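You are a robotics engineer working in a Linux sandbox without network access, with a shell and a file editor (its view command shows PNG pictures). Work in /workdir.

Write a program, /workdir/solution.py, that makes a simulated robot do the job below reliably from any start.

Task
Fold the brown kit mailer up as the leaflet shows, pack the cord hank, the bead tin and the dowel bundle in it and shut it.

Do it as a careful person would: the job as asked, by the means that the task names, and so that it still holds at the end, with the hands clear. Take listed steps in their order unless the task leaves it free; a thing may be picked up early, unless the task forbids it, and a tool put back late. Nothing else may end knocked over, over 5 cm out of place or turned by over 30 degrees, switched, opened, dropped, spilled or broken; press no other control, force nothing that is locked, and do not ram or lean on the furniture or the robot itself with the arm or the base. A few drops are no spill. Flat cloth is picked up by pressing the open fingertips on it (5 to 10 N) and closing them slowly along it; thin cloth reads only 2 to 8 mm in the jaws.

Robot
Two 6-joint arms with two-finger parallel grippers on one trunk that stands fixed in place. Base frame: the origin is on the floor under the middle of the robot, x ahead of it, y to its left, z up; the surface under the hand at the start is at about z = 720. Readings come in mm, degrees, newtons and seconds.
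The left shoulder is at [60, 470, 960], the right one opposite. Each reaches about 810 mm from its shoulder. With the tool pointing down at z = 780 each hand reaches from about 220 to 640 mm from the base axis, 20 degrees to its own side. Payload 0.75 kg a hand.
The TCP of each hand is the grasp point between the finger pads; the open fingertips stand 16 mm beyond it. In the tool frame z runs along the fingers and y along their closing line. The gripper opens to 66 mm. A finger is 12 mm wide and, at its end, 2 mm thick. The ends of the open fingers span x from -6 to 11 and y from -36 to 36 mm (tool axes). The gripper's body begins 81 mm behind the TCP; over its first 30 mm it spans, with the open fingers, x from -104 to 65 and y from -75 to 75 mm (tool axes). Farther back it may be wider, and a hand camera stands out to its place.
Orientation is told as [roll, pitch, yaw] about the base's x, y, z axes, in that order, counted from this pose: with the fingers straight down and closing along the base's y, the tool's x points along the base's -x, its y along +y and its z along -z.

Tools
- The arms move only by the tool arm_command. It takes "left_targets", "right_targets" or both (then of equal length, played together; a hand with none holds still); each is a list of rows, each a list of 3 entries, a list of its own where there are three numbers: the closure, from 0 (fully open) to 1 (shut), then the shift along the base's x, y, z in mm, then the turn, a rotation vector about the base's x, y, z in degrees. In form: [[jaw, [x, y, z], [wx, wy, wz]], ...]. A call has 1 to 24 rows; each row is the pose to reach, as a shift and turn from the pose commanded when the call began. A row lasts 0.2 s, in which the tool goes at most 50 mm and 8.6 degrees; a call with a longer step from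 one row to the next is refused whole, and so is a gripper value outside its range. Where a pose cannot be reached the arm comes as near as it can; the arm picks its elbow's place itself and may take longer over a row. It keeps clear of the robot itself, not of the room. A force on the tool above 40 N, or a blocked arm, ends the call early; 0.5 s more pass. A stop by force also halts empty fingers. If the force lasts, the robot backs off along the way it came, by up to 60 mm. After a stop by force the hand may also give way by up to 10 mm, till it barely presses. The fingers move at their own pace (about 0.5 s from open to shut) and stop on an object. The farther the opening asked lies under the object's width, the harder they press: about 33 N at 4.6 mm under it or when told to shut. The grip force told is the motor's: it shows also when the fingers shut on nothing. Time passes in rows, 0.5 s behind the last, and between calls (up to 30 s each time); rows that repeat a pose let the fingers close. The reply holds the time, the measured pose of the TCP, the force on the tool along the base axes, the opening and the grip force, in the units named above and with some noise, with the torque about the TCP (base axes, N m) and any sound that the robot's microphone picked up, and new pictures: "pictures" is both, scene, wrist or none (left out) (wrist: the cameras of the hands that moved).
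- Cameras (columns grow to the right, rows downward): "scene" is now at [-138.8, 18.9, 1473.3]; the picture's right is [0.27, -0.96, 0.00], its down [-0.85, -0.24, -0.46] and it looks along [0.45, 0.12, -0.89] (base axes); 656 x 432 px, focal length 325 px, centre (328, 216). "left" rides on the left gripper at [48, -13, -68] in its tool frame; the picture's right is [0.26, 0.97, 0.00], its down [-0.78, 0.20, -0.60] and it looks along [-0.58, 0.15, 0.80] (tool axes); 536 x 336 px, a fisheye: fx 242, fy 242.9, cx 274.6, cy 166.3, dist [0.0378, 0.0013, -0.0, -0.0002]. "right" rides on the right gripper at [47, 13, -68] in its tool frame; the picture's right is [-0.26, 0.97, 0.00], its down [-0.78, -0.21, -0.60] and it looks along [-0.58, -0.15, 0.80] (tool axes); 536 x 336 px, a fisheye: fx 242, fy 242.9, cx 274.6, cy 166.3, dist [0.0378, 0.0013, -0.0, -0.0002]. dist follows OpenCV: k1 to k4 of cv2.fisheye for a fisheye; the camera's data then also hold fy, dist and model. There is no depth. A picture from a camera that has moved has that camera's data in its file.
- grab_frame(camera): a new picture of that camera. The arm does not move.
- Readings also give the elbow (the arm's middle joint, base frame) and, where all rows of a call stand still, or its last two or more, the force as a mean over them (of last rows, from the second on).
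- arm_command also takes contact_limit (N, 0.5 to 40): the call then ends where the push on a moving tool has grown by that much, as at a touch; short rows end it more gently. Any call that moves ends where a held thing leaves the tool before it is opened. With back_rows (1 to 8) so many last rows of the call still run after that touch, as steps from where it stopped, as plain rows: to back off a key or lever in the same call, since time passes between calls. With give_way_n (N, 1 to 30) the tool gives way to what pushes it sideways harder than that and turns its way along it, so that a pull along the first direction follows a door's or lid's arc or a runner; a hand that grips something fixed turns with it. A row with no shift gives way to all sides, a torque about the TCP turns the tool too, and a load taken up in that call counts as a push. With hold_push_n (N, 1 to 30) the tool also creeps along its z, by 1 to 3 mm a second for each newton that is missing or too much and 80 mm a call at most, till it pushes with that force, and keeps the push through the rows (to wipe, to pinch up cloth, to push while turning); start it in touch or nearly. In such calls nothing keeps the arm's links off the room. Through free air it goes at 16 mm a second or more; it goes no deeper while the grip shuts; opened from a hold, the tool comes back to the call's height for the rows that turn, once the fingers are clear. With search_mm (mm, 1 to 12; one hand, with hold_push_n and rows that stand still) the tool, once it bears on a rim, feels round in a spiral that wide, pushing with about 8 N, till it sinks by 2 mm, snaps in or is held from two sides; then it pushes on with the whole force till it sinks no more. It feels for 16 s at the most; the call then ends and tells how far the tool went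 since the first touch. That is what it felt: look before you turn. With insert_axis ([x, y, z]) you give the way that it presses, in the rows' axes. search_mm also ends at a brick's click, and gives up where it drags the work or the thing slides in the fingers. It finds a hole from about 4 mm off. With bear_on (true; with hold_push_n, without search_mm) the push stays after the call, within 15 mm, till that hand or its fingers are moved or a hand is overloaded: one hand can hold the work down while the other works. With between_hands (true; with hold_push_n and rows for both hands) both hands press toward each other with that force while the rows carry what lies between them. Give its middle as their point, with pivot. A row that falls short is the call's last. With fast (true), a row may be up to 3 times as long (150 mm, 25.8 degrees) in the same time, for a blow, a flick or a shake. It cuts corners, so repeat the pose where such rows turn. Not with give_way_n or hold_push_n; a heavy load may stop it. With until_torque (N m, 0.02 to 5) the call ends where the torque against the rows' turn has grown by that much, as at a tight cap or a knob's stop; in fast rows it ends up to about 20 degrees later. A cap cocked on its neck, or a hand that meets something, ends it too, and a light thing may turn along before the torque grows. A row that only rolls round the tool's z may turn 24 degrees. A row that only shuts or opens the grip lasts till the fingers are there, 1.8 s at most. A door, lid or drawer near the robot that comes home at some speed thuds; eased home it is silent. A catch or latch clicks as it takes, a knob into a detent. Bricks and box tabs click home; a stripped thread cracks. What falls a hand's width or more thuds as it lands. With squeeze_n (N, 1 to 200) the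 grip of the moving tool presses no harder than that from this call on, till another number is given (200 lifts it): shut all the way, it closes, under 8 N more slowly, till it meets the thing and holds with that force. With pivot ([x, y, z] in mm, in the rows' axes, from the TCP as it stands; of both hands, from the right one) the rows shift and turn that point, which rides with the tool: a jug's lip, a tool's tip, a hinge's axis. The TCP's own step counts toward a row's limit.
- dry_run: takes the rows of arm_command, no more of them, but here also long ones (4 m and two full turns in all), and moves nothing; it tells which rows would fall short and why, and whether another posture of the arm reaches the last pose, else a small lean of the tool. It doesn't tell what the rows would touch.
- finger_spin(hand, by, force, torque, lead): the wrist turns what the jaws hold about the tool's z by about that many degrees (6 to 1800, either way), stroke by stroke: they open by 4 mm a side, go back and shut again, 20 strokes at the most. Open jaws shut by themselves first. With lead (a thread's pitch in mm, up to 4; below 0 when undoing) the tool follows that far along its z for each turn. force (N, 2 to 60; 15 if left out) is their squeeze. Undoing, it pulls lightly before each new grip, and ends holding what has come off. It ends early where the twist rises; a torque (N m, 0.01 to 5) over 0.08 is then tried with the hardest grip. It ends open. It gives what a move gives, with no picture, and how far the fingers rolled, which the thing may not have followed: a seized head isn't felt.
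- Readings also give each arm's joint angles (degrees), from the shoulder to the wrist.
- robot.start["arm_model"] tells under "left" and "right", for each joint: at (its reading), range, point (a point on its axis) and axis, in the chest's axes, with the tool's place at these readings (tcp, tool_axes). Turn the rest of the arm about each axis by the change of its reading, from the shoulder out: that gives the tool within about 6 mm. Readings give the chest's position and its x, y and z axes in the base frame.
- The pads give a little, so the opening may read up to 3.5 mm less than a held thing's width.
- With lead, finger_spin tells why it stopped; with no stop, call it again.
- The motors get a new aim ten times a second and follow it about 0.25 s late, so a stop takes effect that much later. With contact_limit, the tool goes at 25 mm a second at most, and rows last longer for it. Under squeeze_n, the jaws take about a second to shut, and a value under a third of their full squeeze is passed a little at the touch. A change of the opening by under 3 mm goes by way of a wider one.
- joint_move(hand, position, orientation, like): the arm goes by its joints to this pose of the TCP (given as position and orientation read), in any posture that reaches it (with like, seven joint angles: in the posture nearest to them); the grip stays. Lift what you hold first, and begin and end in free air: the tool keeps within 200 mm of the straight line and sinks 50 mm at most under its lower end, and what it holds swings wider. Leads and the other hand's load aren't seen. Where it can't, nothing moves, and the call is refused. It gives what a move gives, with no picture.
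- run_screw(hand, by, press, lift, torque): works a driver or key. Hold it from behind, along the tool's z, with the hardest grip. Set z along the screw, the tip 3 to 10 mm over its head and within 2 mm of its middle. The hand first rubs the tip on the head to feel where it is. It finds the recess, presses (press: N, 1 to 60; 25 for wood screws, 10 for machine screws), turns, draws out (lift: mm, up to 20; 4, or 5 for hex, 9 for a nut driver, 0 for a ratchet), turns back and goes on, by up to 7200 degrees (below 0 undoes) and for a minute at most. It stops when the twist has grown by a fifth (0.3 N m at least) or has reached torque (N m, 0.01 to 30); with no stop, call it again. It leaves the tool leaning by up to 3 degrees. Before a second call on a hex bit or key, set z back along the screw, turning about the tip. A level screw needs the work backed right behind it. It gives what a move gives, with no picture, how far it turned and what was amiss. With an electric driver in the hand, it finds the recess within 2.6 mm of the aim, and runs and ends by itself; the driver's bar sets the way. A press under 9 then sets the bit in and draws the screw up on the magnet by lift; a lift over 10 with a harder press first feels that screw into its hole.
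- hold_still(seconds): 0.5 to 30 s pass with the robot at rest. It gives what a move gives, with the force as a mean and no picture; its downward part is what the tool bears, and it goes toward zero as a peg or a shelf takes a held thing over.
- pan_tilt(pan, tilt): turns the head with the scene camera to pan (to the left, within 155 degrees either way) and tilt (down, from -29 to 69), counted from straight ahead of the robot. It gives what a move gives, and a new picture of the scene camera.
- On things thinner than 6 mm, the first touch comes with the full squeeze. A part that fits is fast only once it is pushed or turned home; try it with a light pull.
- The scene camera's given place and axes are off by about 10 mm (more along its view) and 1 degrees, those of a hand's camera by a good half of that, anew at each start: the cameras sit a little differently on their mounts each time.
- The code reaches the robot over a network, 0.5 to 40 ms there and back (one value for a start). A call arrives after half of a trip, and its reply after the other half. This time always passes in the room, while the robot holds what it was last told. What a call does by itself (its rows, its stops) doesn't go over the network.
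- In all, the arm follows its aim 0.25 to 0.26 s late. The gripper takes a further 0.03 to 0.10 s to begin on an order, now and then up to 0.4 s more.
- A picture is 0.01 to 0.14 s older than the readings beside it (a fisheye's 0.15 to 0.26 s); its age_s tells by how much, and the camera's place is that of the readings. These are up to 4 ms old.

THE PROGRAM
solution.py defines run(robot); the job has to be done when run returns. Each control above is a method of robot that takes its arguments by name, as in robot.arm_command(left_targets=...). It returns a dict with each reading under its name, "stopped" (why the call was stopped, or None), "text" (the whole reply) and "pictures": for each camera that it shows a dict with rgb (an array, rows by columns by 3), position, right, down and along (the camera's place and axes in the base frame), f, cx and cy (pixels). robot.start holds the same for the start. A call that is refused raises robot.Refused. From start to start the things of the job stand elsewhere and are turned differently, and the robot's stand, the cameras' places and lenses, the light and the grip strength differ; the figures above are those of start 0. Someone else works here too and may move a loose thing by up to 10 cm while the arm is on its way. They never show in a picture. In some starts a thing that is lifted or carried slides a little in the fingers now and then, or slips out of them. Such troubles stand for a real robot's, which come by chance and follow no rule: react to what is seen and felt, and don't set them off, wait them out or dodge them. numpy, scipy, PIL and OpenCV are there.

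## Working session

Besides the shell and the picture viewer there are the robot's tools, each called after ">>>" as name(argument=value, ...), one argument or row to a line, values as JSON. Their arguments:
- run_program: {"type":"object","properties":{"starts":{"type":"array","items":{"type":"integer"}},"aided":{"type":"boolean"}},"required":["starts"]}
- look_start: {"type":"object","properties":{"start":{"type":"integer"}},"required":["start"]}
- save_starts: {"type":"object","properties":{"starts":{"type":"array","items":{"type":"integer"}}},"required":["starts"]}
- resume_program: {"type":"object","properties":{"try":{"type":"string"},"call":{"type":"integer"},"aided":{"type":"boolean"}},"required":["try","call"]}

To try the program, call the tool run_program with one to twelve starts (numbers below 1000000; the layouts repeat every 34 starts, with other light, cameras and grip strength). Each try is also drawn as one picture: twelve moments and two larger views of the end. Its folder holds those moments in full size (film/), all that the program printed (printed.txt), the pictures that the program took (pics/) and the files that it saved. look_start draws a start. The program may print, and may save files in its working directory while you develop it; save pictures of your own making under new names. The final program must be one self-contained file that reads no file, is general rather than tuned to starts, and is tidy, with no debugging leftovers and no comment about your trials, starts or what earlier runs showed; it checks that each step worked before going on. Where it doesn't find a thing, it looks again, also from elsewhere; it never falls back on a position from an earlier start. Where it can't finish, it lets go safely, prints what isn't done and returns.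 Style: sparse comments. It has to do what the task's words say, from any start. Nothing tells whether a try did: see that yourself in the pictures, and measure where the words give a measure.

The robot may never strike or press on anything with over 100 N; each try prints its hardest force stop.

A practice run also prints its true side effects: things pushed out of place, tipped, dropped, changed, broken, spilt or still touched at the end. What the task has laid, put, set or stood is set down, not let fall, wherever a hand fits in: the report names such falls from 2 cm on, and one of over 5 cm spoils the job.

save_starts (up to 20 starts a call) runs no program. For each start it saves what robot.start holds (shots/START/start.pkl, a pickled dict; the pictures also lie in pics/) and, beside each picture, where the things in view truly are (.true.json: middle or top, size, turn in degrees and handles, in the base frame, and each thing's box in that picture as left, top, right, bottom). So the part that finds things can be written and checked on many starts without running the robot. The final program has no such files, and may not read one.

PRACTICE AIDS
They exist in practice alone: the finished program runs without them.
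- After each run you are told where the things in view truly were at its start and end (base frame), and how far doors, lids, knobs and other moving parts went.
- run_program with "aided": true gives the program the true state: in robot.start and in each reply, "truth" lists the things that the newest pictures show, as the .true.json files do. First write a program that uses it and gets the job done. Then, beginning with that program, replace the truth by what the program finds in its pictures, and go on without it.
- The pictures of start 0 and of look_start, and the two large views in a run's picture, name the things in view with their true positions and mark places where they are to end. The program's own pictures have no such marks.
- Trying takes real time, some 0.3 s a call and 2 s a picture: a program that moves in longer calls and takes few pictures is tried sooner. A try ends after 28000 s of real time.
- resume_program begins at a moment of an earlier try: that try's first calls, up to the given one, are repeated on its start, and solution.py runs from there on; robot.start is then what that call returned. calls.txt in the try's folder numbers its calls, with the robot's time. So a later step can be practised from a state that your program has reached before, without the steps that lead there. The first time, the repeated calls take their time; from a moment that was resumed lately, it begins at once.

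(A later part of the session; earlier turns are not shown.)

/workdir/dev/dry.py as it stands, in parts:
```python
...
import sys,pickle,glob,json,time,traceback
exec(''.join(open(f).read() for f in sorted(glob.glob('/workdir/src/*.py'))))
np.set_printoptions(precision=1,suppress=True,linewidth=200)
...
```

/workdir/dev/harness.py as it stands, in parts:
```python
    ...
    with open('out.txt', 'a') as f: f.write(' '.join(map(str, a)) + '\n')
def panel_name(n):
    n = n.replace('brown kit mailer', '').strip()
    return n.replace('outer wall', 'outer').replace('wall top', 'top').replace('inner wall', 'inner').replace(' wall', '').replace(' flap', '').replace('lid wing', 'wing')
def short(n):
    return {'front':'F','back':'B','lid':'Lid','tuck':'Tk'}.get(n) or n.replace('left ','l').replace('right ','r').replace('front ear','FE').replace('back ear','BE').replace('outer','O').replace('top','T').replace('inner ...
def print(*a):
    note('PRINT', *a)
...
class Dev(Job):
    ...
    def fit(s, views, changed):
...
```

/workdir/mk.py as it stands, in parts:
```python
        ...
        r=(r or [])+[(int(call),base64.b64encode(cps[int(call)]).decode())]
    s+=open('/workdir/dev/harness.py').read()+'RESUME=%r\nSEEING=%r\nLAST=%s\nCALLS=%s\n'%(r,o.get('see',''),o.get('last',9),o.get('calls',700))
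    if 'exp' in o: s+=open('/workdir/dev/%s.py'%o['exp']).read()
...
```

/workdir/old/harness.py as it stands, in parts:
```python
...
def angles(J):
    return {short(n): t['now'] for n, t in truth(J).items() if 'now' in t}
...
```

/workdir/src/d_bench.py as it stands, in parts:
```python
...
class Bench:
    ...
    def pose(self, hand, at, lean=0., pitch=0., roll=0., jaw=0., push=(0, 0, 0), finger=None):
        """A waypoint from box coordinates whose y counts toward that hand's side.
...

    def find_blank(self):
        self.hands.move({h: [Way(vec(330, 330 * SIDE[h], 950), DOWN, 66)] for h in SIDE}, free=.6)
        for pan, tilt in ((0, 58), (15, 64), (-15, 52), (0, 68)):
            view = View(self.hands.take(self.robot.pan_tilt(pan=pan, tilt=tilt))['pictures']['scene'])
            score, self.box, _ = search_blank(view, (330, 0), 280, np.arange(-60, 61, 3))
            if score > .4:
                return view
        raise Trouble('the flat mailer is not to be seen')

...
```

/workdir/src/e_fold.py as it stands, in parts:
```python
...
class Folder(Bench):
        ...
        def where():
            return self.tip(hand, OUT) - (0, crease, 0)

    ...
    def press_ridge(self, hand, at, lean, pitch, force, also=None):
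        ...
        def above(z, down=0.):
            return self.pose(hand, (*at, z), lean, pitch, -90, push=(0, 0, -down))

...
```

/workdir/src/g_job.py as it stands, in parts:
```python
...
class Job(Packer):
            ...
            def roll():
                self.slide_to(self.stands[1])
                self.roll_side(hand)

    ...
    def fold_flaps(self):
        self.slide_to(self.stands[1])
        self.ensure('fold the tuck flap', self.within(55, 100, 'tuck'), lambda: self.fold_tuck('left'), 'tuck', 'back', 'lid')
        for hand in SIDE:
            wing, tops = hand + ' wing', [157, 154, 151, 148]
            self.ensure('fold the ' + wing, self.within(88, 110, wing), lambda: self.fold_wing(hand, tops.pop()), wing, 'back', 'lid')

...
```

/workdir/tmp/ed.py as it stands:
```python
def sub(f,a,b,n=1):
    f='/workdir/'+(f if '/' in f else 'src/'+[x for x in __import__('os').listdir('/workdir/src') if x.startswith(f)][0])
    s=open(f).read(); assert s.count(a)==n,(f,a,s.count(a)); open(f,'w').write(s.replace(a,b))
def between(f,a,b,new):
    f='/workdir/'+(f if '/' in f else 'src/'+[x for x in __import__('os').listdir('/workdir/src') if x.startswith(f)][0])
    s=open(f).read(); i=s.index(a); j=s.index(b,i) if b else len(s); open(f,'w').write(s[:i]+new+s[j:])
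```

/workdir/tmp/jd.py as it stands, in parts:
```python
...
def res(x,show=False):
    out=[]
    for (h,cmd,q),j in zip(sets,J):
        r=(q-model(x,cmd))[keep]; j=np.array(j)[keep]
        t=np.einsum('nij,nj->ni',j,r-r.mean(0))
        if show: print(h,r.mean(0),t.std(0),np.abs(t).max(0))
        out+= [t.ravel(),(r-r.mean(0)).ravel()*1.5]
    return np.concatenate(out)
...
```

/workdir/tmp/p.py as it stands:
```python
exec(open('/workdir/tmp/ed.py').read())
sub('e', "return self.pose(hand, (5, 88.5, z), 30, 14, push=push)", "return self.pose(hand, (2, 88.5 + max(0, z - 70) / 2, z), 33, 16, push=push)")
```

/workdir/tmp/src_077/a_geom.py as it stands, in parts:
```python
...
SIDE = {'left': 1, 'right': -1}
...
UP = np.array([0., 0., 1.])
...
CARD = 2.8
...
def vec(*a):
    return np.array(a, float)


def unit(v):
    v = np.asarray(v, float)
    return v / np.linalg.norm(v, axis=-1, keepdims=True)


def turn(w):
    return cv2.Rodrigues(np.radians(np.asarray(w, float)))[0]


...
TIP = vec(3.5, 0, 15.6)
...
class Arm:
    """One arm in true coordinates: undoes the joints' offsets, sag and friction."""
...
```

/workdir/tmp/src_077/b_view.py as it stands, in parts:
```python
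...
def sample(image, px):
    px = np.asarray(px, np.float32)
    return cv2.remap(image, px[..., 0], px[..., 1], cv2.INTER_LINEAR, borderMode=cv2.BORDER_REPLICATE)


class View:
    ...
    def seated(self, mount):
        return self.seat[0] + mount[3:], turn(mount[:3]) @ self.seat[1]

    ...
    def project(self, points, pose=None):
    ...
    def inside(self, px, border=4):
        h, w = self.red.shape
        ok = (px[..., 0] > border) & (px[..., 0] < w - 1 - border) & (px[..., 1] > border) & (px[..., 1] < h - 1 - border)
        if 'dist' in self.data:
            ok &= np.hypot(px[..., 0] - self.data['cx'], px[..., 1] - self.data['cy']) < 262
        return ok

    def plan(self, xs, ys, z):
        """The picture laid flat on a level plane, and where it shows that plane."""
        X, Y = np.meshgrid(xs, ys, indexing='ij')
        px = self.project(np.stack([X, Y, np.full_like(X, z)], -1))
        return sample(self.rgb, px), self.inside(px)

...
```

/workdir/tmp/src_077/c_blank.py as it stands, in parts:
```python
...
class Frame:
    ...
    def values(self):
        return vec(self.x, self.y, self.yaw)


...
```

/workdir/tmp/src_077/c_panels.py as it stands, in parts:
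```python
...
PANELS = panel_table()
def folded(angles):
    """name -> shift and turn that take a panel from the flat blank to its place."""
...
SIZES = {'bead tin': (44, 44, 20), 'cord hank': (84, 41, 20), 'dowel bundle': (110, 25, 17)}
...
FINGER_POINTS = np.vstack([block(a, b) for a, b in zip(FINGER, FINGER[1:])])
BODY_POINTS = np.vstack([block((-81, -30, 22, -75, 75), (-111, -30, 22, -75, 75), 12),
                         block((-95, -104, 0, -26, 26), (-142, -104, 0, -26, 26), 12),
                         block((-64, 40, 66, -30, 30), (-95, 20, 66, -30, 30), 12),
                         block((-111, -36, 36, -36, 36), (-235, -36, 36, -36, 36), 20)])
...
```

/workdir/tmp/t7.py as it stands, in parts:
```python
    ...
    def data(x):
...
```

```bash
cd /workdir; python3 - <<'E'
exec(open('/workdir/tmp/ed.py').read())
sub('e',"return self.pose(hand, (*at, z), lean, pitch, -90, push=(0, 0, -down))","return self.pose(hand, (*at, z), lean, pitch, -90, push=(0, -down * lean / 150, -down))")
sub('g',"[157, 154, 151, 148]","[160, 159, 157, 154]")
E
cat src/c_blank.py; ls runs/078_start9 | tr '\n' ' '; ls runs/07[4-9]*/box_*.pkl | wc -l;  ls runs/0*/box_*.pkl | wc -l; ls runs/0*/thing_*.pkl | wc -l; ls runs/0*/survey_*.pkl | wc -l; df -h /workdir | tail -1
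```

```text
# ---------------------------------------------------------------- the flat blank
# Box frame: origin under the base's middle, x toward the lid, y to the left.

RIM = [(269, 0), (269, 58), (266, 69), (259, 76), (250, 79), (217.5, 79), (217.5, 83.5), (211, 83.5), (192, 132),
       (159, 132), (135, 116), (122, 105), (116, 94), None, (109, 92), (108, 114), (93, 139), (61, 139), None,
       (55, 141), (55, 151), (51, 151), (48, 213), (40, 213), None, (15, 213), (0, 213), (-15, 213), None, (-40, 213),
       (-48, 213), (-51, 151), (-55, 151), (-55, 141), None, (-61, 139), (-93, 139), (-108, 114), (-109, 92),
       (-111, 88), (-111, 20)]
SLOTS = [(39, 85), (17, 85), (17, 89), (39, 89), None, (-17, 85), (-39, 85), (-39, 89), (-17, 89)]
OUTLINE = np.array([p for p in RIM if p] + [(p[0], -p[1]) for p in RIM[::-1] if p], float)


def rim_points(line, spacing=5.):
    points, normals = [], []
    for a, b in zip(line, line[1:]):
        if a and b and np.hypot(b[0] - a[0], b[1] - a[1]) > 6:
            a, b = vec(*a), vec(*b)
            t, n = unit(b - a), max(1, int(np.linalg.norm(b - a) / spacing))
            for f in (np.arange(n) + .5) / n:
                p = a + 1.5 * t + (b - a - 3 * t) * f
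                points += [(p[0], p[1], CARD), (p[0], -p[1], CARD)]
                normals += [(t[1], -t[0], 0), (t[1], t[0], 0)]
    return np.array(points), np.array(normals)


BLANK = rim_points(RIM + [None] + SLOTS)


class Frame:
    def __init__(self, x, y, yaw):
        self.x, self.y, self.yaw = x, y, yaw
        self.origin, self.R = vec(x, y, TABLE), rz(yaw)

    def __call__(self, *p):
        return self.origin + np.asarray(p[0] if len(p) == 1 else p, float) @ self.R.T

    def local(self, p):
        return (p - self.origin) @ self.R

    def values(self):
        return vec(self.x, self.y, self.yaw)


def search_blank(view, near, reach, yaws, scales=(1.,), cell=4.):
    """The place where the blank's shape best covers what looks like card."""
    span = int(300 / cell)
    grid = np.arange(-span - int(reach / cell), span + int(reach / cell) + 1) * cell
    seen = card_map(*view.plan(near[0] + grid, near[1] + grid, TABLE + CARD))
    best = (-np.inf,)
    for yaw in yaws:
        for scale in scales:
            shape = np.zeros((2 * span + 1,) * 2, np.uint8)
            corners = (OUTLINE @ rz(yaw)[:2, :2].T * scale / cell + span)[:, ::-1]
            cv2.fillPoly(shape, [np.int32(corners * 16)], 1, shift=4)
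            band = cv2.dilate(shape, np.ones((13, 13))) - cv2.erode(shape, np.ones((13, 13)))
            weight = np.float32(band * (2. * shape - 1) + .25 * shape)
            score = cv2.matchTemplate(seen, weight, cv2.TM_CCORR) / np.abs(weight).sum()
            i, j = np.unravel_index(score.argmax(), score.shape)
            if score[i, j] > best[0]:
                best = score[i, j], Frame(near[0] + grid[i + span], near[1] + grid[j + span], yaw), scale
    return best


def blank_edges(view, frame, pose, reach):
    """Points of the blank's rim, the pixels where they are found and the normals there."""
    points, out = frame(BLANK[0]), BLANK[1] @ frame.R.T
    points[:, 2] -= CARD / 2 * (((pose[0] - points) * out).sum(1) > 0)
    px, n = view.across(points, np.cross(out, UP), out, pose)
    s, tint, _ = steps(view.brown, px, n, reach)
    _, fall, level = steps(view.red, px, n, reach)
    off, at = peaks(s, tint if reach > 3 else np.where(tint > 2, fall, 0))
    ok = view.inside(px) & (tint[at] > 5) & (level[at] - fall[at] > .3 * level[at])
    return frame.local(points[ok]), (px + off[:, None] * n)[ok], n[ok]


def edge_misses(view, frame, pose, edges):
    return ((view.project(frame(edges[0]), pose) - edges[1]) * edges[2]).sum(1)


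def fit_camera(view, frame, pose, reaches=(18, 12, 8, 5, 3, 3)):
    """Moves the camera till the blank fits its picture; gives the pose and the edges that fit."""
    def moved(x):
        return pose[0] + x[3:], turn(x[:3]) @ pose[1]
    x = np.zeros(6)
    for reach in reaches:
        edges = blank_edges(view, frame, moved(x), reach)
        x = least_squares(lambda x: np.r_[edge_misses(view, frame, moved(x), edges) * 6 / reach, x[:3] / 4, x[3:] / 15],
                          x, loss='cauchy', max_nfev=12).x
    good = np.abs(edge_misses(view, frame, moved(x), edges)) < 1.2
    return moved(x), tuple(e[good] for e in edges), good.mean() if len(good) else 0.


def match_blank(view, frame):
    """Where a hand's camera stands in the box frame, or None."""
    _, found, scale = search_blank(view, frame.origin, 88, frame.yaw + np.arange(-12, 13, 3), (.9, .95, 1, 1.05, 1.1))
    back = frame.R @ found.R.T
    guess = frame.origin + back @ (view.p - found.origin) / scale, back @ view.R
    fits = [fit_camera(view, frame, pose) for pose in (guess, (view.p, view.R))]
    (p, R), edges, share = max(fits, key=lambda f: len(f[1][0]))
    return (frame.local(p), frame.R.T @ R) if len(edges[0]) > 70 and share > .65 else None


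# ---------------------------------------------------------------- calibration

def finger_edges(gap):
    """Outline of the fingertips in the tool frame: points, directions, outward directions."""
    lines = [((7.3, -.4, 15.6), (-.2, -.4, 15.6), (0, 0, 1), 5), ((-1.9, -.2, 13.6), (-13.4, 2.7, -20), (-1, 0, 0), 10),
             ((8.7, 1.8, 13.6), (14.3, 10.2, -10), (1, 0, 0), 10)]
    rows = []
    for s in (1, -1):
        for a, b, out, count in lines:
            a, b = (vec(p[0], s * (gap / 2 + p[1]), p[2]) for p in (a, b))
            rows += [(a + (b - a) * f, unit(b - a), out) for f in np.linspace(0, 1, count)]
    return tuple(np.array(column, float) for column in zip(*rows))


def match_fingers(views):
    """The fingertips' edges in pictures taken with the same opening."""
    view = views[0]
    image = np.mean([np.log(v.rgb.mean(-1) + 8) for v in views], 0)
    points, along, out = finger_edges(view.gap)
    p, R = view.seat
    px, n = view.across(points, along, out, view.seat)
    grid = np.arange(-15, 15.1, 1.25)
    shifts = np.stack(np.meshgrid(grid, grid, grid), -1).reshape(-1, 3)
    px = view.project(points[None] - shifts[:, None], view.seat)
    x = shifts[np.minimum(sample(image, px + 2.5 * n) - sample(image, px - 2.5 * n), .7).sum(1).argmax()]
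    for reach in (5, 3, 3):
        px, n = view.across(points, along, out, (p + x, R))
        s, fall, _ = steps(np.exp(image), px, n, reach)
        off, at = peaks(s, -fall)
        ok = fall[at] < -8
        edges = points[ok], (px + off[:, None] * n)[ok], n[ok]
        x = least_squares(lambda x: ((view.project(edges[0], (p + x, R)) - edges[1]) * edges[2]).sum(1), x, loss='cauchy').x
    return view, edges, x


def solve_calibration(hands, frame, matches, fingers, touches=()):
    """Joint offsets, camera mounts and the blank's place, from all pictures and touches at once."""
    spread = np.r_[np.tile(np.r_[1.5, 1, 1, 3, 2, 3, [.7] * 3, [6] * 3], 2), 30, 30, 5]
    start = np.r_[np.zeros(24), frame.values()]
    part = {'left': slice(0, 12), 'right': slice(12, 24)}
    marks = np.array([(x, y, z) for x in (-40, 40) for y in (-40, 40) for z in (0, 120)], float)

    def misses(x):
        box, out = Frame(*x[24:]), []
        for view, (p, R) in matches:
            mine = x[part[view.arm.name]]
            told_p, told_R = view.placed(mine[:6], mine[6:])
            out.append((box.local(told_p + marks @ told_R.T) - p - marks @ R.T).ravel())
        return np.array(out)

    def residual(x):
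        out = [misses(x).ravel() / 1.7, (x - start) / spread]
        for view, edges, _ in fingers:
            pose = view.seated(x[part[view.arm.name]][6:])
            out.append(((view.project(edges[0], pose) - edges[1]) * edges[2]).sum(1) / 1.5)
        for hand, q in touches:
            p, R = forward(hand, q + x[part[hand]][:6])
            out.append(np.repeat((p + R @ TIP)[2] - TABLE - CARD + .5, 10) / 1.5)
        return np.concatenate(out)

    x = start.copy()
    for view, _, shift in fingers:
        x[part[view.arm.name]][9:] = shift
    x = least_squares(residual, x, x_scale=spread, loss='soft_l1').x
    for h in SIDE:
        hands[h].offset, hands[h].mount = x[part[h]][:6], x[part[h]][6:]
    return Frame(*x[24:]), np.sqrt((misses(x) ** 2).mean(1))
box_040.pkl box_053.pkl box_077.pkl box_087.pkl box_103.pkl box_126.pkl box_141.pkl box_163.pkl box_185.pkl box_200.pkl box_217.pkl box_231.pkl box_249.pkl box_257.pkl box_273.pkl box_287.pkl box_307.pkl box_316.pkl box_329.pkl box_341.pkl box_355.pkl box_373.pkl box_387.pkl box_401.pkl box_416.pkl box_430.pkl calls.txt cps.pkl film film.png log.pkl out.txt pics printed.txt solution.py survey_018.pkl thing_019.pkl thing_317.pkl thing_330.pkl thing_343.pkl 459
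783
104
41
/dev/vda        252G  3.9G   78G   5% /
```

```bash
cd /workdir; cat > dev/rec.py <<'E'
import glob, pickle, sys, time
exec(''.join(open(f).read() for f in sorted(glob.glob('/workdir/src/*.py'))))
np.set_printoptions(precision=1, suppress=True, linewidth=200)
_s=open('/workdir/dev/harness.py').read(); exec(_s[_s.index('def panel_name'):_s.index('def print')])
def unpack(d):
    arm=None
    if d['arm']: arm=Arm.__new__(Arm); arm.__dict__.update(d['arm'])
    v=View(dict(d['data'],rgb=cv2.imdecode(d['data']['rgb'],1)),arm)
    v.__dict__.update({k:x for k,x in d.items() if k not in('arm','data')})
    return v
def load(f):
    r=pickle.load(open(f,'rb')); r['views']=[unpack(d) for d in r['views']]
    T=r['truth']; m=T.get('brown kit mailer')
    r['tbox']=vec(m['centre'][0],m['centre'][1],m['yaw']+90)+r['shift'] if m else None
    r['fresh']=bool(m) and m['call']>=r['n']-3
    r['tang']={panel_name(n):t['now'] for n,t in T.items() if 'now' in t and 'mailer' in n and t['call']>=r['n']-4}
    r['tall']=dict(dict.fromkeys(PANELS,0.),**{panel_name(n):t['now'] for n,t in T.items() if 'now' in t and 'mailer' in n})
    r['tplace']={n:vec(*T[n]['centre'][:2],T[n]['yaw'])+r['shift'] for n in SIZES if n in T}
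    return r
def wire(im,v,box,angles,col=(0,255,255),k=1):
    for name,(p,R) in folded(angles).items():
        P=PANELS[name][3]; P=np.vstack([np.linspace(a,b,8) for a,b in zip(P,np.roll(P,-1,0))])
        cv2.polylines(im,[np.int32((v.project(box(p+P@R.T))+.5)*k*16-8)],True,col,1,cv2.LINE_AA,4)
def pic(v,k=1):
    im=np.ascontiguousarray(np.asarray(v.data['rgb'],np.uint8)[...,::-1])
    return cv2.resize(im,None,fx=k,fy=k,interpolation=cv2.INTER_CUBIC) if k!=1 else im
def crop(v,im,k=1):
    return im if v.arm else im[int(30*k):int(366*k),int(60*k):int(596*k)]
E
cat > tmp/v1.py <<'E'
exec(open('/workdir/dev/rec.py').read())
rows=[]
for f in sys.argv[1:]:
    r=load('/workdir/runs/'+f+'.pkl'); rows.append(np.hstack([crop(v,pic(v)) for v in r['views']]))
cv2.imwrite('/workdir/tmp/v.png',np.vstack(rows))
E
python3 tmp/v1.py 078_start9/box_{077,126,163,231}
```

```text
(no output)
```

View /workdir/tmp/v.png

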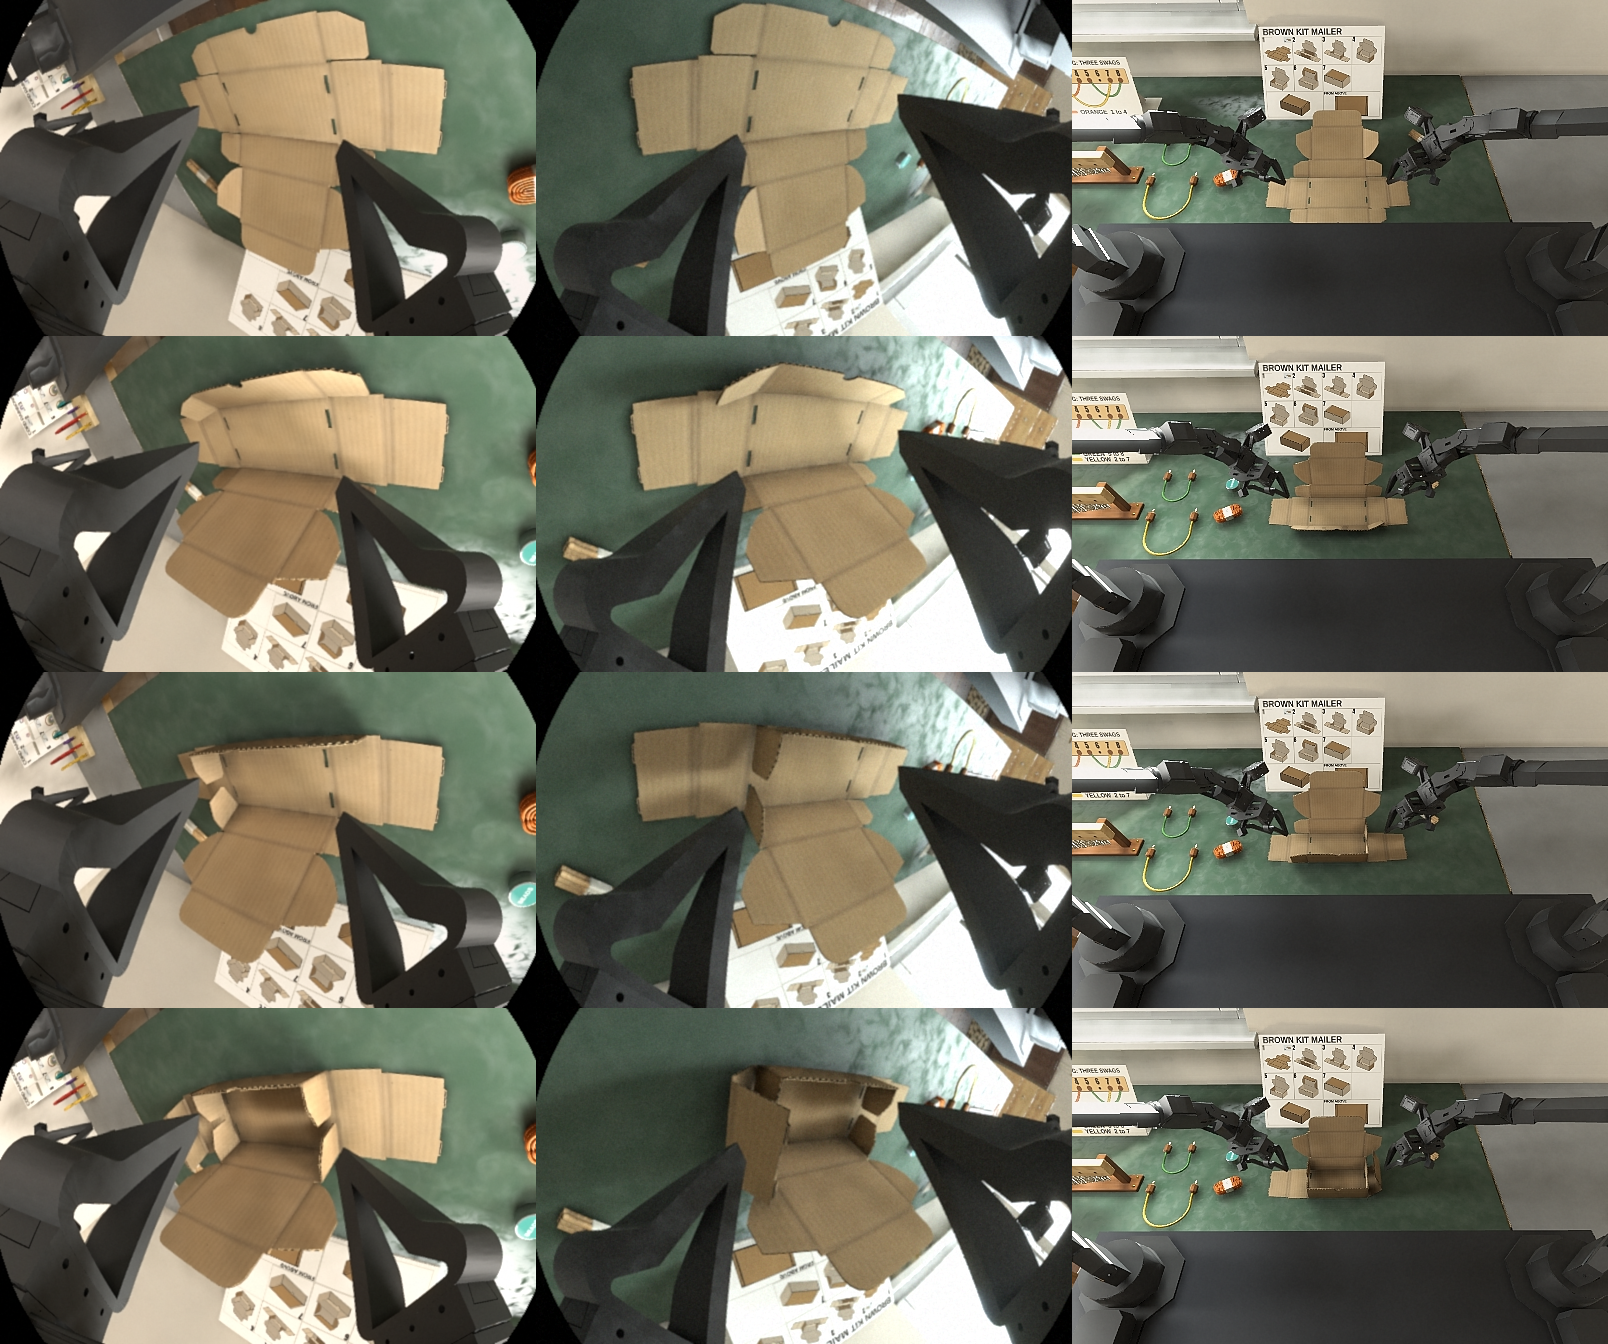

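```bash
cd /workdir; cat > tmp/v2.py <<'E'
exec(open('/workdir/dev/rec.py').read())
rows=[]
for f in sys.argv[1:]:
    r=load('/workdir/runs/'+f+'.pkl'); ims=[]
    for v in r['views']:
        im=pic(v); o=im.copy(); wire(o,v,Frame(*r['tbox']),r['tall']); ims.append(crop(v,cv2.addWeighted(im,.55,o,.45,0)))
    rows.append(np.hstack(ims))
cv2.imwrite('/workdir/tmp/v.png',np.vstack(rows))
E
python3 tmp/v2.py 078_start9/box_{257,355} 079_start9/box_{399,448}
```

```text
(no output)
```

View /workdir/tmp/v.png

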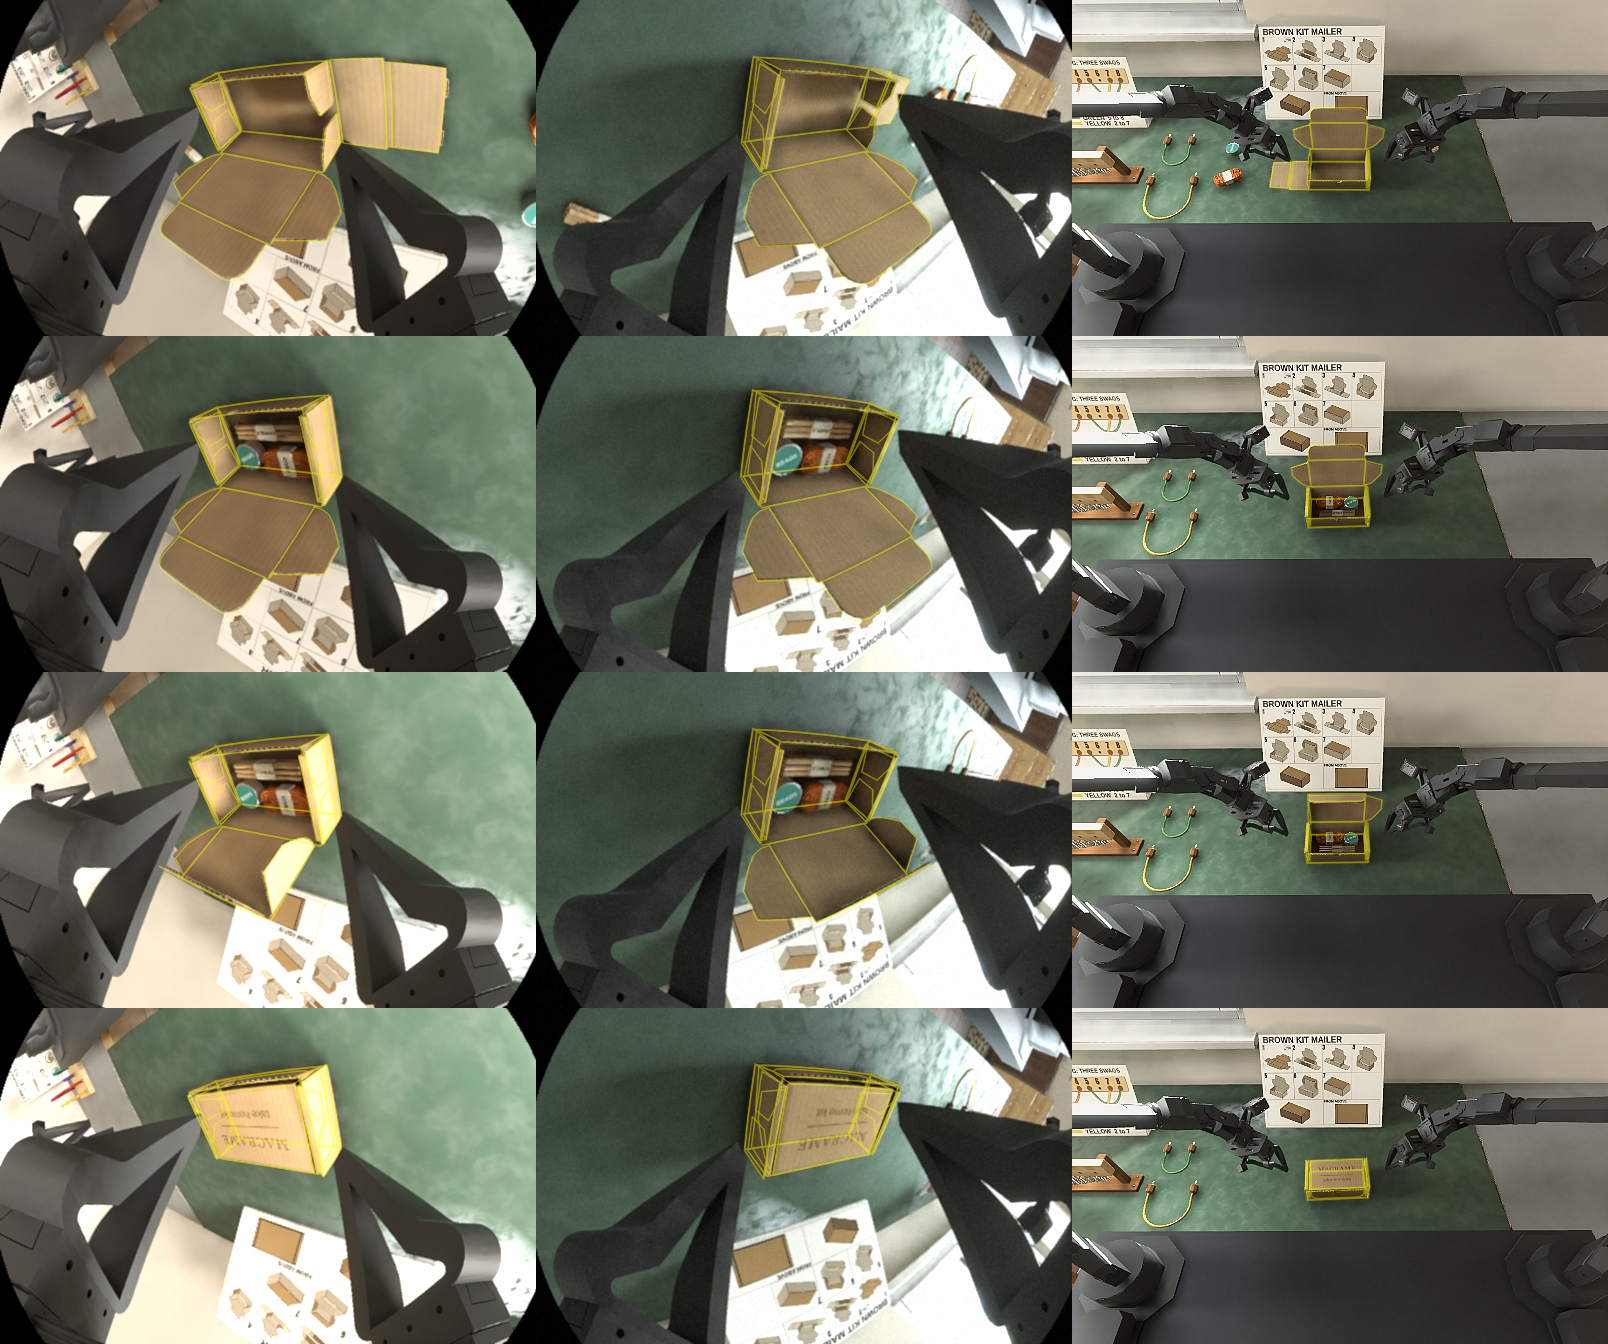

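```bash
cd /workdir; cat > tmp/v3.py <<'E'
exec(open('/workdir/dev/rec.py').read())
import random; random.seed(1)
fs=sorted(glob.glob('/workdir/runs/07[0-9]*/box_*.pkl')); starts={}
for f in fs: starts.setdefault(f.split('/')[3].split('_')[1],[]).append(f)
print(list(starts))
tiles=[]
for s,l in list(starts.items())[:12]:
    r=load(l[min(len(l)-1,9)]); row=[]
    for v in r['views']:
        m=np.zeros(v.red.shape,np.uint8); box=Frame(*r['tbox'])
        for name,(p,R) in folded(r['tall']).items():
            P=PANELS[name][3]; P=np.vstack([np.linspace(a,b,8) for a,b in zip(P,np.roll(P,-1,0))])
            cv2.fillPoly(m,[np.int32(v.project(box(p+P@R.T)))],1)
        L=np.log(v.rgb+6); a=L[...,0]-L[...,1]; b=L[...,1]-L[...,2]
        ins=cv2.erode(m,np.ones((7,7)))>0; out=(cv2.dilate(m,np.ones((41,41)))>0)&(cv2.dilate(m,np.ones((7,7)))==0)
        H=lambda k:np.histogram2d(b[k],a[k],130,((-.35,.95),(-.65,.65)))[0]
        im=np.zeros((130,130,3)); im[...,2]=np.log1p(H(ins))*45; im[...,1]=np.log1p(H(out))*45; im[35,:,0]=200; im[:,65,0]=200; im[:,75::10,0]=90;  im[45::10,:,0]=90
        row.append(np.pad(np.uint8(np.clip(im[::-1],0,255)),((1,1),(1,1),(0,0)),constant_values=255))
    tiles.append(np.hstack(row))
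while len(tiles)%3: tiles.append(tiles[0]*0)
cv2.imwrite('/workdir/tmp/v.png',cv2.resize(np.vstack([np.hstack(tiles[i:i+3]) for i in range(0,len(tiles),3)]),None,fx=1.3,fy=1.3))
E
python3 tmp/v3.py
```

```text
['start23', 'start0', 'start11', 'start30', 'start7', 'start15', 'start32', 'start4', 'start9']
```

View /workdir/tmp/v.png

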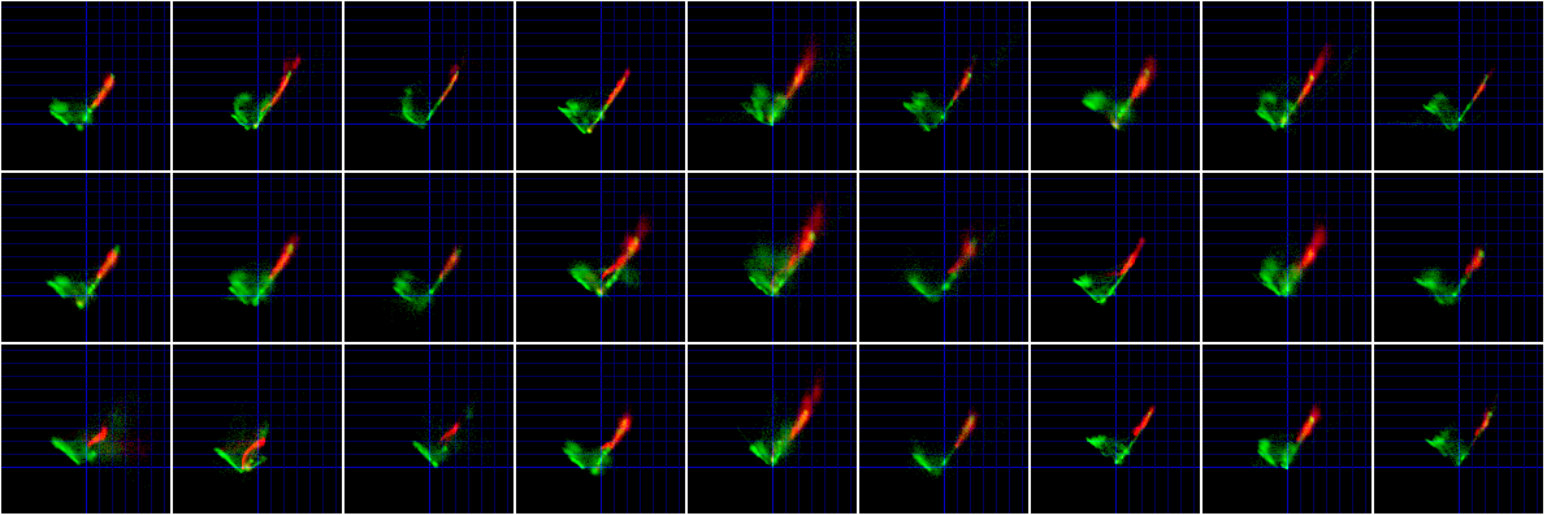

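```bash
cd /workdir; cat > src/c_see.py <<'E'


# ---------------------------------------------------------------- the mailer in pictures

NAMES = list(PANELS)


def panel_edges(length=17.):
    """Short pieces of all outlines (panel, middle, half length, outward direction), and the outlines as half planes."""
    pieces, bounds = [], np.zeros((len(NAMES), 10, 3), np.float32)
    for k, name in enumerate(NAMES):
        corners = PANELS[name][3]
        for i, (a, b) in enumerate(zip(corners, np.roll(corners, -1, 0))):
            out = unit(np.cross(b - a, UP))
            out *= np.sign(out @ (a - corners.mean(0)))
            bounds[k, i] = *out[:2], -out @ a
            n = int(round(np.linalg.norm(b - a) / length))
            pieces += [(k, a + (b - a) * (j + .5) / n, (b - a) / n / 2, out) for j in range(n)]
    return [np.array(column) for column in zip(*pieces)], bounds


(EDGE_PANEL, EDGE_AT, EDGE_HALF, EDGE_OUT), BOUNDS = panel_edges()
Edges = namedtuple('Edges', 'index face px along normal alone weight scale')


class Shape:
    """The mailer at a place and with its panels at given angles."""

    def __init__(self, box, angles):
        self.box, self.angles = box, angles
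        p, R = map(np.array, zip(*folded(angles).values()))
        self.p, self.R = box(p), box.R @ R

    def turned(self, vectors, index=slice(None)):
        return np.einsum('nij,nj->ni', self.R[EDGE_PANEL[index]], vectors)

    def points(self, index=slice(None), face=0.):
        return self.p[EDGE_PANEL[index]] + self.turned(EDGE_AT[index] + np.outer(face, UP), index)

    def hits(self, eye, points):
        """For each panel and point, how far behind the point the line of sight meets the panel."""
        start = np.float32(np.einsum('kji,kj->ki', self.R, eye - self.p))[:, :, None]
        rays = np.float32(self.R.transpose(0, 2, 1)) @ np.float32(points - eye).T
        share = (CARD / 2 - start[:, 2]) / (rays[:, 2] + 1e-9)
        flat = start + share[:, None] * rays
        flat[:, 2] = 1
        return np.where(((BOUNDS @ flat).max(1) <= 0) & (share > 0), (share - 1) * np.linalg.norm(points - eye, axis=1), np.inf)

    def edges(self, view):
        """The pieces of outline that should show in a view. alone: no card lies behind them."""
        at, half, normal = self.points(), self.turned(EDGE_HALF), self.R[EDGE_PANEL, :, 2]
        aside = unit(np.cross(at - view.p, half))
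        aside *= np.where((aside * self.turned(EDGE_OUT)).sum(1) < 0, -1, 1)[:, None]
        face = CARD / 2 * np.clip(4 * (aside * normal).sum(1), -1, 1)
        at = at + face[:, None] * normal
        px, along, across = view.project(np.array([at, at + half, at + aside]))
        along, across = along - px, across - px
        n = unit(along[:, ::-1] * (1, -1) + 1e-9)
        scale, rows = (across * n).sum(1), np.arange(len(at))
        before, beside = np.split(self.hits(view.p, np.vstack([at, at + 3.5 * aside])), 2, 1)
        before[EDGE_PANEL, rows] = np.inf
        next_to = beside.argmin(0)
        gap = beside[next_to, rows]
        flush = (np.abs(gap) < 9) & (np.abs((self.R[next_to, :, 2] * normal).sum(1)) > .94)
        size = np.hypot(*along.T)
        ok = (before.min(0) > -2.5) & ~flush & (gap > -12) & (size > 1) & view.open(px)
        return Edges(rows[ok], face[ok], px[ok], along[ok], (n * np.sign(scale)[:, None])[ok], np.isinf(gap)[ok],
                     np.sqrt(np.minimum(size, 12) / 10)[ok], np.abs(scale)[ok])


def evidence(view, edges, slack):
    """How well each edge shows within about slack mm of its place, and how many pixels off."""
    width = np.maximum(slack * edges.scale, 1.)[:, None]
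    stride = max(1., np.median(width) / 2) if len(width) else 1.
    s = np.arange(-7, 8) * stride
    px = edges.px[:, None, None] + s[:, None, None] * edges.normal[:, None, None] + vec(-.7, 0, .7)[:, None] * edges.along[:, None, None]
    line = sample(view.tones, px.reshape(len(px), -1, 2)).reshape(len(px), len(s), 3, 2).mean(2)
    fall = line[:, :-2] - line[:, 2:]
    strength = np.where(edges.alone[:, None], fall[..., 0] / .09, np.abs(fall[..., 1]) / .16)
    near = np.exp(-.5 * (s[1:-1] / width) ** 2)
    k, i = np.clip((np.tanh(strength) * near).argmax(1), 1, len(s) - 4), np.arange(len(px))
    k = np.clip(k + np.array([strength[i, k - 1], strength[i, k], strength[i, k + 1]]).argmax(0) - 1, 1, len(s) - 4)
    a, b, c = strength[i, k - 1], strength[i, k], strength[i, k + 1]
    off = s[k + 1] + stride * np.clip(.5 * (a - c) / np.minimum(a - 2 * b + c, -1e-6), -1, 1)
    return (np.tanh(strength) * near).max(1), off


def agreement(views, shape, slack):
    total = 0.
    for view in views:
        edges = shape.edges(view)
        if len(edges.px):
            total += (edges.weight * (evidence(view, edges, slack)[0] - .4) * np.where(edges.alone, 1, .8)).sum()
    return total


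def outline_share(views, shape):
    found = []
    for view in views:
        edges = shape.edges(view)
        found += list(evidence(view, edges, 2.5)[0][edges.alone] > .5) if len(edges.px) else []
    return np.sum(found) / max(len(found), 30)


def slide_shape(views, shape, reach, twist, pace):
    """The place near by where the outline lies best along the border of what looks like card."""
    shifts, yaws = np.arange(-reach, reach + 1, pace), np.arange(-twist, twist + .1, pace / 2.5)
    grid = np.array([(x, y, 0) for x in shifts for y in shifts])
    score = np.zeros((len(yaws), len(grid)))
    for view in views:
        edges = shape.edges(view)
        edges = Edges(*(column[edges.alone] for column in edges))
        if len(edges.px):
            local, inward = shape.box.local(shape.points(edges.index)), (pace * edges.scale + 1)[:, None] * edges.normal
            warmth = cv2.GaussianBlur(view.tones[..., 0], (0, 0), pace * np.median(edges.scale) / 2)
            for i, yaw in enumerate(yaws):
                px = view.project(Frame(*shape.box.values() + (0, 0, yaw))(local) + grid[:, None])
                fall = np.tanh((sample(warmth, px - inward) - sample(warmth, px + inward)) / .14)
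                score[i] += np.where(view.open(px), fall, .3) @ edges.weight
    i, j = np.unravel_index(score.argmax(), score.shape)
    return Shape(Frame(*shape.box.values() + (*grid[j, :2], yaws[i])), shape.angles)


def refine_shape(views, shape, expected, spread, slacks):
    """Fits place and angles to the edges; each camera may give a little."""
    start = np.r_[shape.box.values(), [expected[n] for n in NAMES], np.zeros(6 * len(views))]
    spread = np.r_[100, 100, 50, [spread[n] for n in NAMES], np.tile([.25, .25, .25, .8, .8, .8], len(views))]
    cut, poses = 3 + len(NAMES), [v.true_pose for v in views]
    x = np.r_[start[:3], [shape.angles[n] for n in NAMES], np.concatenate([v.give for v in views])]

    def parts(x):
        return Shape(Frame(*x[:3]), dict(zip(NAMES, x[3:cut]))), [(p + g[3:], turn(g[:3]) @ R) for (p, R), g in zip(poses, x[cut:].reshape(-1, 6))]

    for slack in slacks:
        found = []
        for view in views:
            edges = shape.edges(view)
            worth, off = evidence(view, edges, slack) if len(edges.px) else (np.zeros(0),) * 2
            weight = edges.weight * np.clip(2 * worth - .5, 0, 1) * np.where(edges.alone, 1, .5)
            found.append((edges, edges.px + off[:, None] * edges.normal, weight, np.maximum(slack * edges.scale / 2.2, .5)))

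        def misses(x):
            shape, cameras = parts(x)
            return np.concatenate([((view.project(shape.points(e.index, e.face), pose) - px) * e.normal).sum(1) / width
                                   for view, pose, (e, px, _, width) in zip(views, cameras, found)])

        miss, weight = misses(x), np.concatenate([f[2] for f in found])
        slope = np.array([misses(x + step) - miss for step in np.eye(len(x)) * .02]).T / .02
        step = np.zeros(len(x))
        for _ in range(5):
            trust = .5 * weight / (1 + (miss + slope @ step) ** 2)
            step = -np.linalg.solve(slope.T * trust @ slope + np.diag(spread ** -2.), slope.T @ (trust * miss) + (x - start) / spread ** 2)
        x = x + step
        shape, cameras = parts(x)
        for view, pose, give in zip(views, cameras, x[cut:].reshape(-1, 6)):
            (view.p, view.R), view.give = pose, give
    return shape


def bends(name, angles):
    """The angles that a panel may have, with those of the panels that fold with it."""
    hand, _, part = name.partition(' ')
    if part == 'outer':
        return [{name: a, hand + ' top': min(.75 * b, b - 90 * (b > 160), 90), hand + ' inner': b - min(.75 * b, b - 90 * (b > 160), 90)}
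                for a in (0, 8, *range(20, 91, 7)) for b in (range(0, 50, 5) if a < 15 else range(10, 181, 10))]
    low, high, pace = {'front': (0, 96, 4), 'back': (0, 96, 2), 'lid': (-14, 94, 2), 'tuck': (-4, 112, 4)}.get(name, (-20, 112, 4))
    return [{name: a} for a in range(low, high + 1, pace)]


def bend_shape(views, shape, names, expected, reluctance):
    """Tries each of the named panels at all its angles."""
    for name in [n for n in NAMES if n in names and n.split()[-1] not in ('base', 'top', 'inner')]:
        def worth(change):
            far = min(1., max(abs(a - expected[n]) for n, a in change.items()) / 25)
            return agreement(views, Shape(shape.box, dict(shape.angles, **change)), 3.5) - reluctance * far
        options = bends(name, shape.angles)
        shape = Shape(shape.box, dict(shape.angles, **max([{n: shape.angles[n] for n in options[0]}] + options, key=worth)))
    return shape
E
python3 - <<'E'
exec(open('/workdir/tmp/ed.py').read())
sub('b',"    def plan(self, xs, ys, z):",'''    def prepare(self, hands):
        """Warmth and brightness for finding the card's edges, and a mask of what the robot hides."""
        r, g, b = np.log(self.rgb + 6).transpose(2, 0, 1)
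        self.tones = np.dstack([np.clip(r - .4 * g - .6 * b, .02, .27), (r + g) / 2])
        self.true_pose, self.give = (self.p, self.R), np.zeros(6)
        self.hidden = np.zeros(r.shape, np.uint8)
        for arm in [self.arm] if self.arm else hands.arms.values():
            p, R = arm.pose()
            finger = FINGER_POINTS + (0, arm.gap / 2, 0)
            if self.arm:
                parts = [self.project(part, self.seated(arm.mount)) for part in (finger[finger[:, 2] > -50], finger[finger[:, 2] > -50] * (1, -1, 1))]
            else:
                parts = [self.project(p + (part - TIP) @ R.T) for part in (finger, finger * (1, -1, 1), BODY_POINTS)]
            for px in parts:
                cv2.fillConvexPoly(self.hidden, cv2.convexHull(np.int32(px)), 1)
        if not self.arm:
            cv2.fillConvexPoly(self.hidden, np.int32(self.project(np.array([(160, 600, 885), (160, -600, 885), (-100, -600, 885), (-100, 600, 885)]))), 1)
        self.hidden = cv2.dilate(self.hidden, np.ones((9, 9) if self.arm else (3, 3)))
        return self

    def open(self, px):
        return self.inside(px) & (sample(self.hidden, px.reshape(-1, *px.shape[-2:])).reshape(px.shape[:-1]) == 0)

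    def plan(self, xs, ys, z):''')
sub('d',"    def find_blank(self):",'''    def fit(self, views, changed):
        views = [view.prepare(self.hands) for view in views]
        spread = {name: 15. if name in changed else 4. for name in NAMES}
        shape = slide_shape(views, Shape(self.box, self.angles), 24, 6.4, 4)
        shape = refine_shape(views, shape, self.angles, spread, (6, 4))
        shape = bend_shape(views, shape, changed, self.angles, 1.5)
        shape = refine_shape(views, shape, shape.angles, spread, (5, 3.5, 2.5, 2.5))
        self.share = outline_share(views, shape)
        return shape.box, shape.angles

    def find_blank(self):''')
E
cat >> dev/rec.py <<'E'
class FakeHands:
    def __init__(s,d):
        s.arms={}
        for h in SIDE: a=s.arms[h]=Arm.__new__(Arm); a.__dict__.update(d[h])
    def __getitem__(s,h): return s.arms[h]
def job(r):
    J=Job.__new__(Job); J.hands=FakeHands(r['hands']); J.box=Frame(*r['box']); J.angles=dict(r['angles']); J.scene_pose=r['scene_pose']
    J.places={k:Frame(*v) for k,v in r['places'].items()}; J.latched={h for h in SIDE if J.angles[h+' outer']>85 and J.angles[h+' top']>78}
    return J
def show(views,shape,k=1):
    ims=[]
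    for v in views:
        im=pic(v,k); im[cv2.resize(v.hidden,None,fx=k,fy=k)>0]//=2; e=shape.edges(v); w,off=evidence(v,e,2.5)
        for px,t,a,q in zip(e.px,e.along,e.alone,w):
            cv2.line(im,tuple(np.int32(((px-.8*t+.5)*k-.5)*16)),tuple(np.int32(((px+.8*t+.5)*k-.5)*16)),((0,255,0) if a else (255,255,0)) if q>.4 else ((0,0,255) if a else (255,0,255)),1,cv2.LINE_AA,4)
        ims.append(crop(v,im,k))
    return np.hstack(ims)
E
cat > tmp/v4.py <<'E'
exec(open('/workdir/dev/rec.py').read())
rows=[]
for f in sys.argv[1:]:
    r=load('/workdir/runs/'+f+'.pkl'); J=job(r); t0=time.time(); box,ang=J.fit(r['views'],r['changed'])
    print(f,'%.1fs share %.2f'%(time.time()-t0,J.share),box.values()-r['tbox'],' '.join('%s=%.0f(%.0f)'%(short(k),a,r['tall'][k]) for k,a in ang.items() if k in r['changed'] or abs(a-r['tall'][k])>3))
    rows.append(show(r['views'],Shape(box,ang)))
cv2.imwrite('/workdir/tmp/v.png',np.vstack(rows))
E
python3 tmp/v4.py 078_start9/box_{077,163,231,355}
```

```text
078_start9/box_077 0.5s share 0.81 [-2.5 -0.1 -0.9] B=36(31) Lid=-5(8) rW=18(20)
078_start9/box_163 0.5s share 0.88 [-1.6  0.8 -0.8] F=80(82) B=72(72) rFE=90(89) rBE=87(86)
078_start9/box_231 0.8s share 0.93 [-1.6  1.2 -0. ] rO=47(50) rT=40(51) rI=32(14)
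078_start9/box_355 0.1s share 0.94 [-0.7  0.4 -1.1] Tk=3(0) rT=84(88)
```

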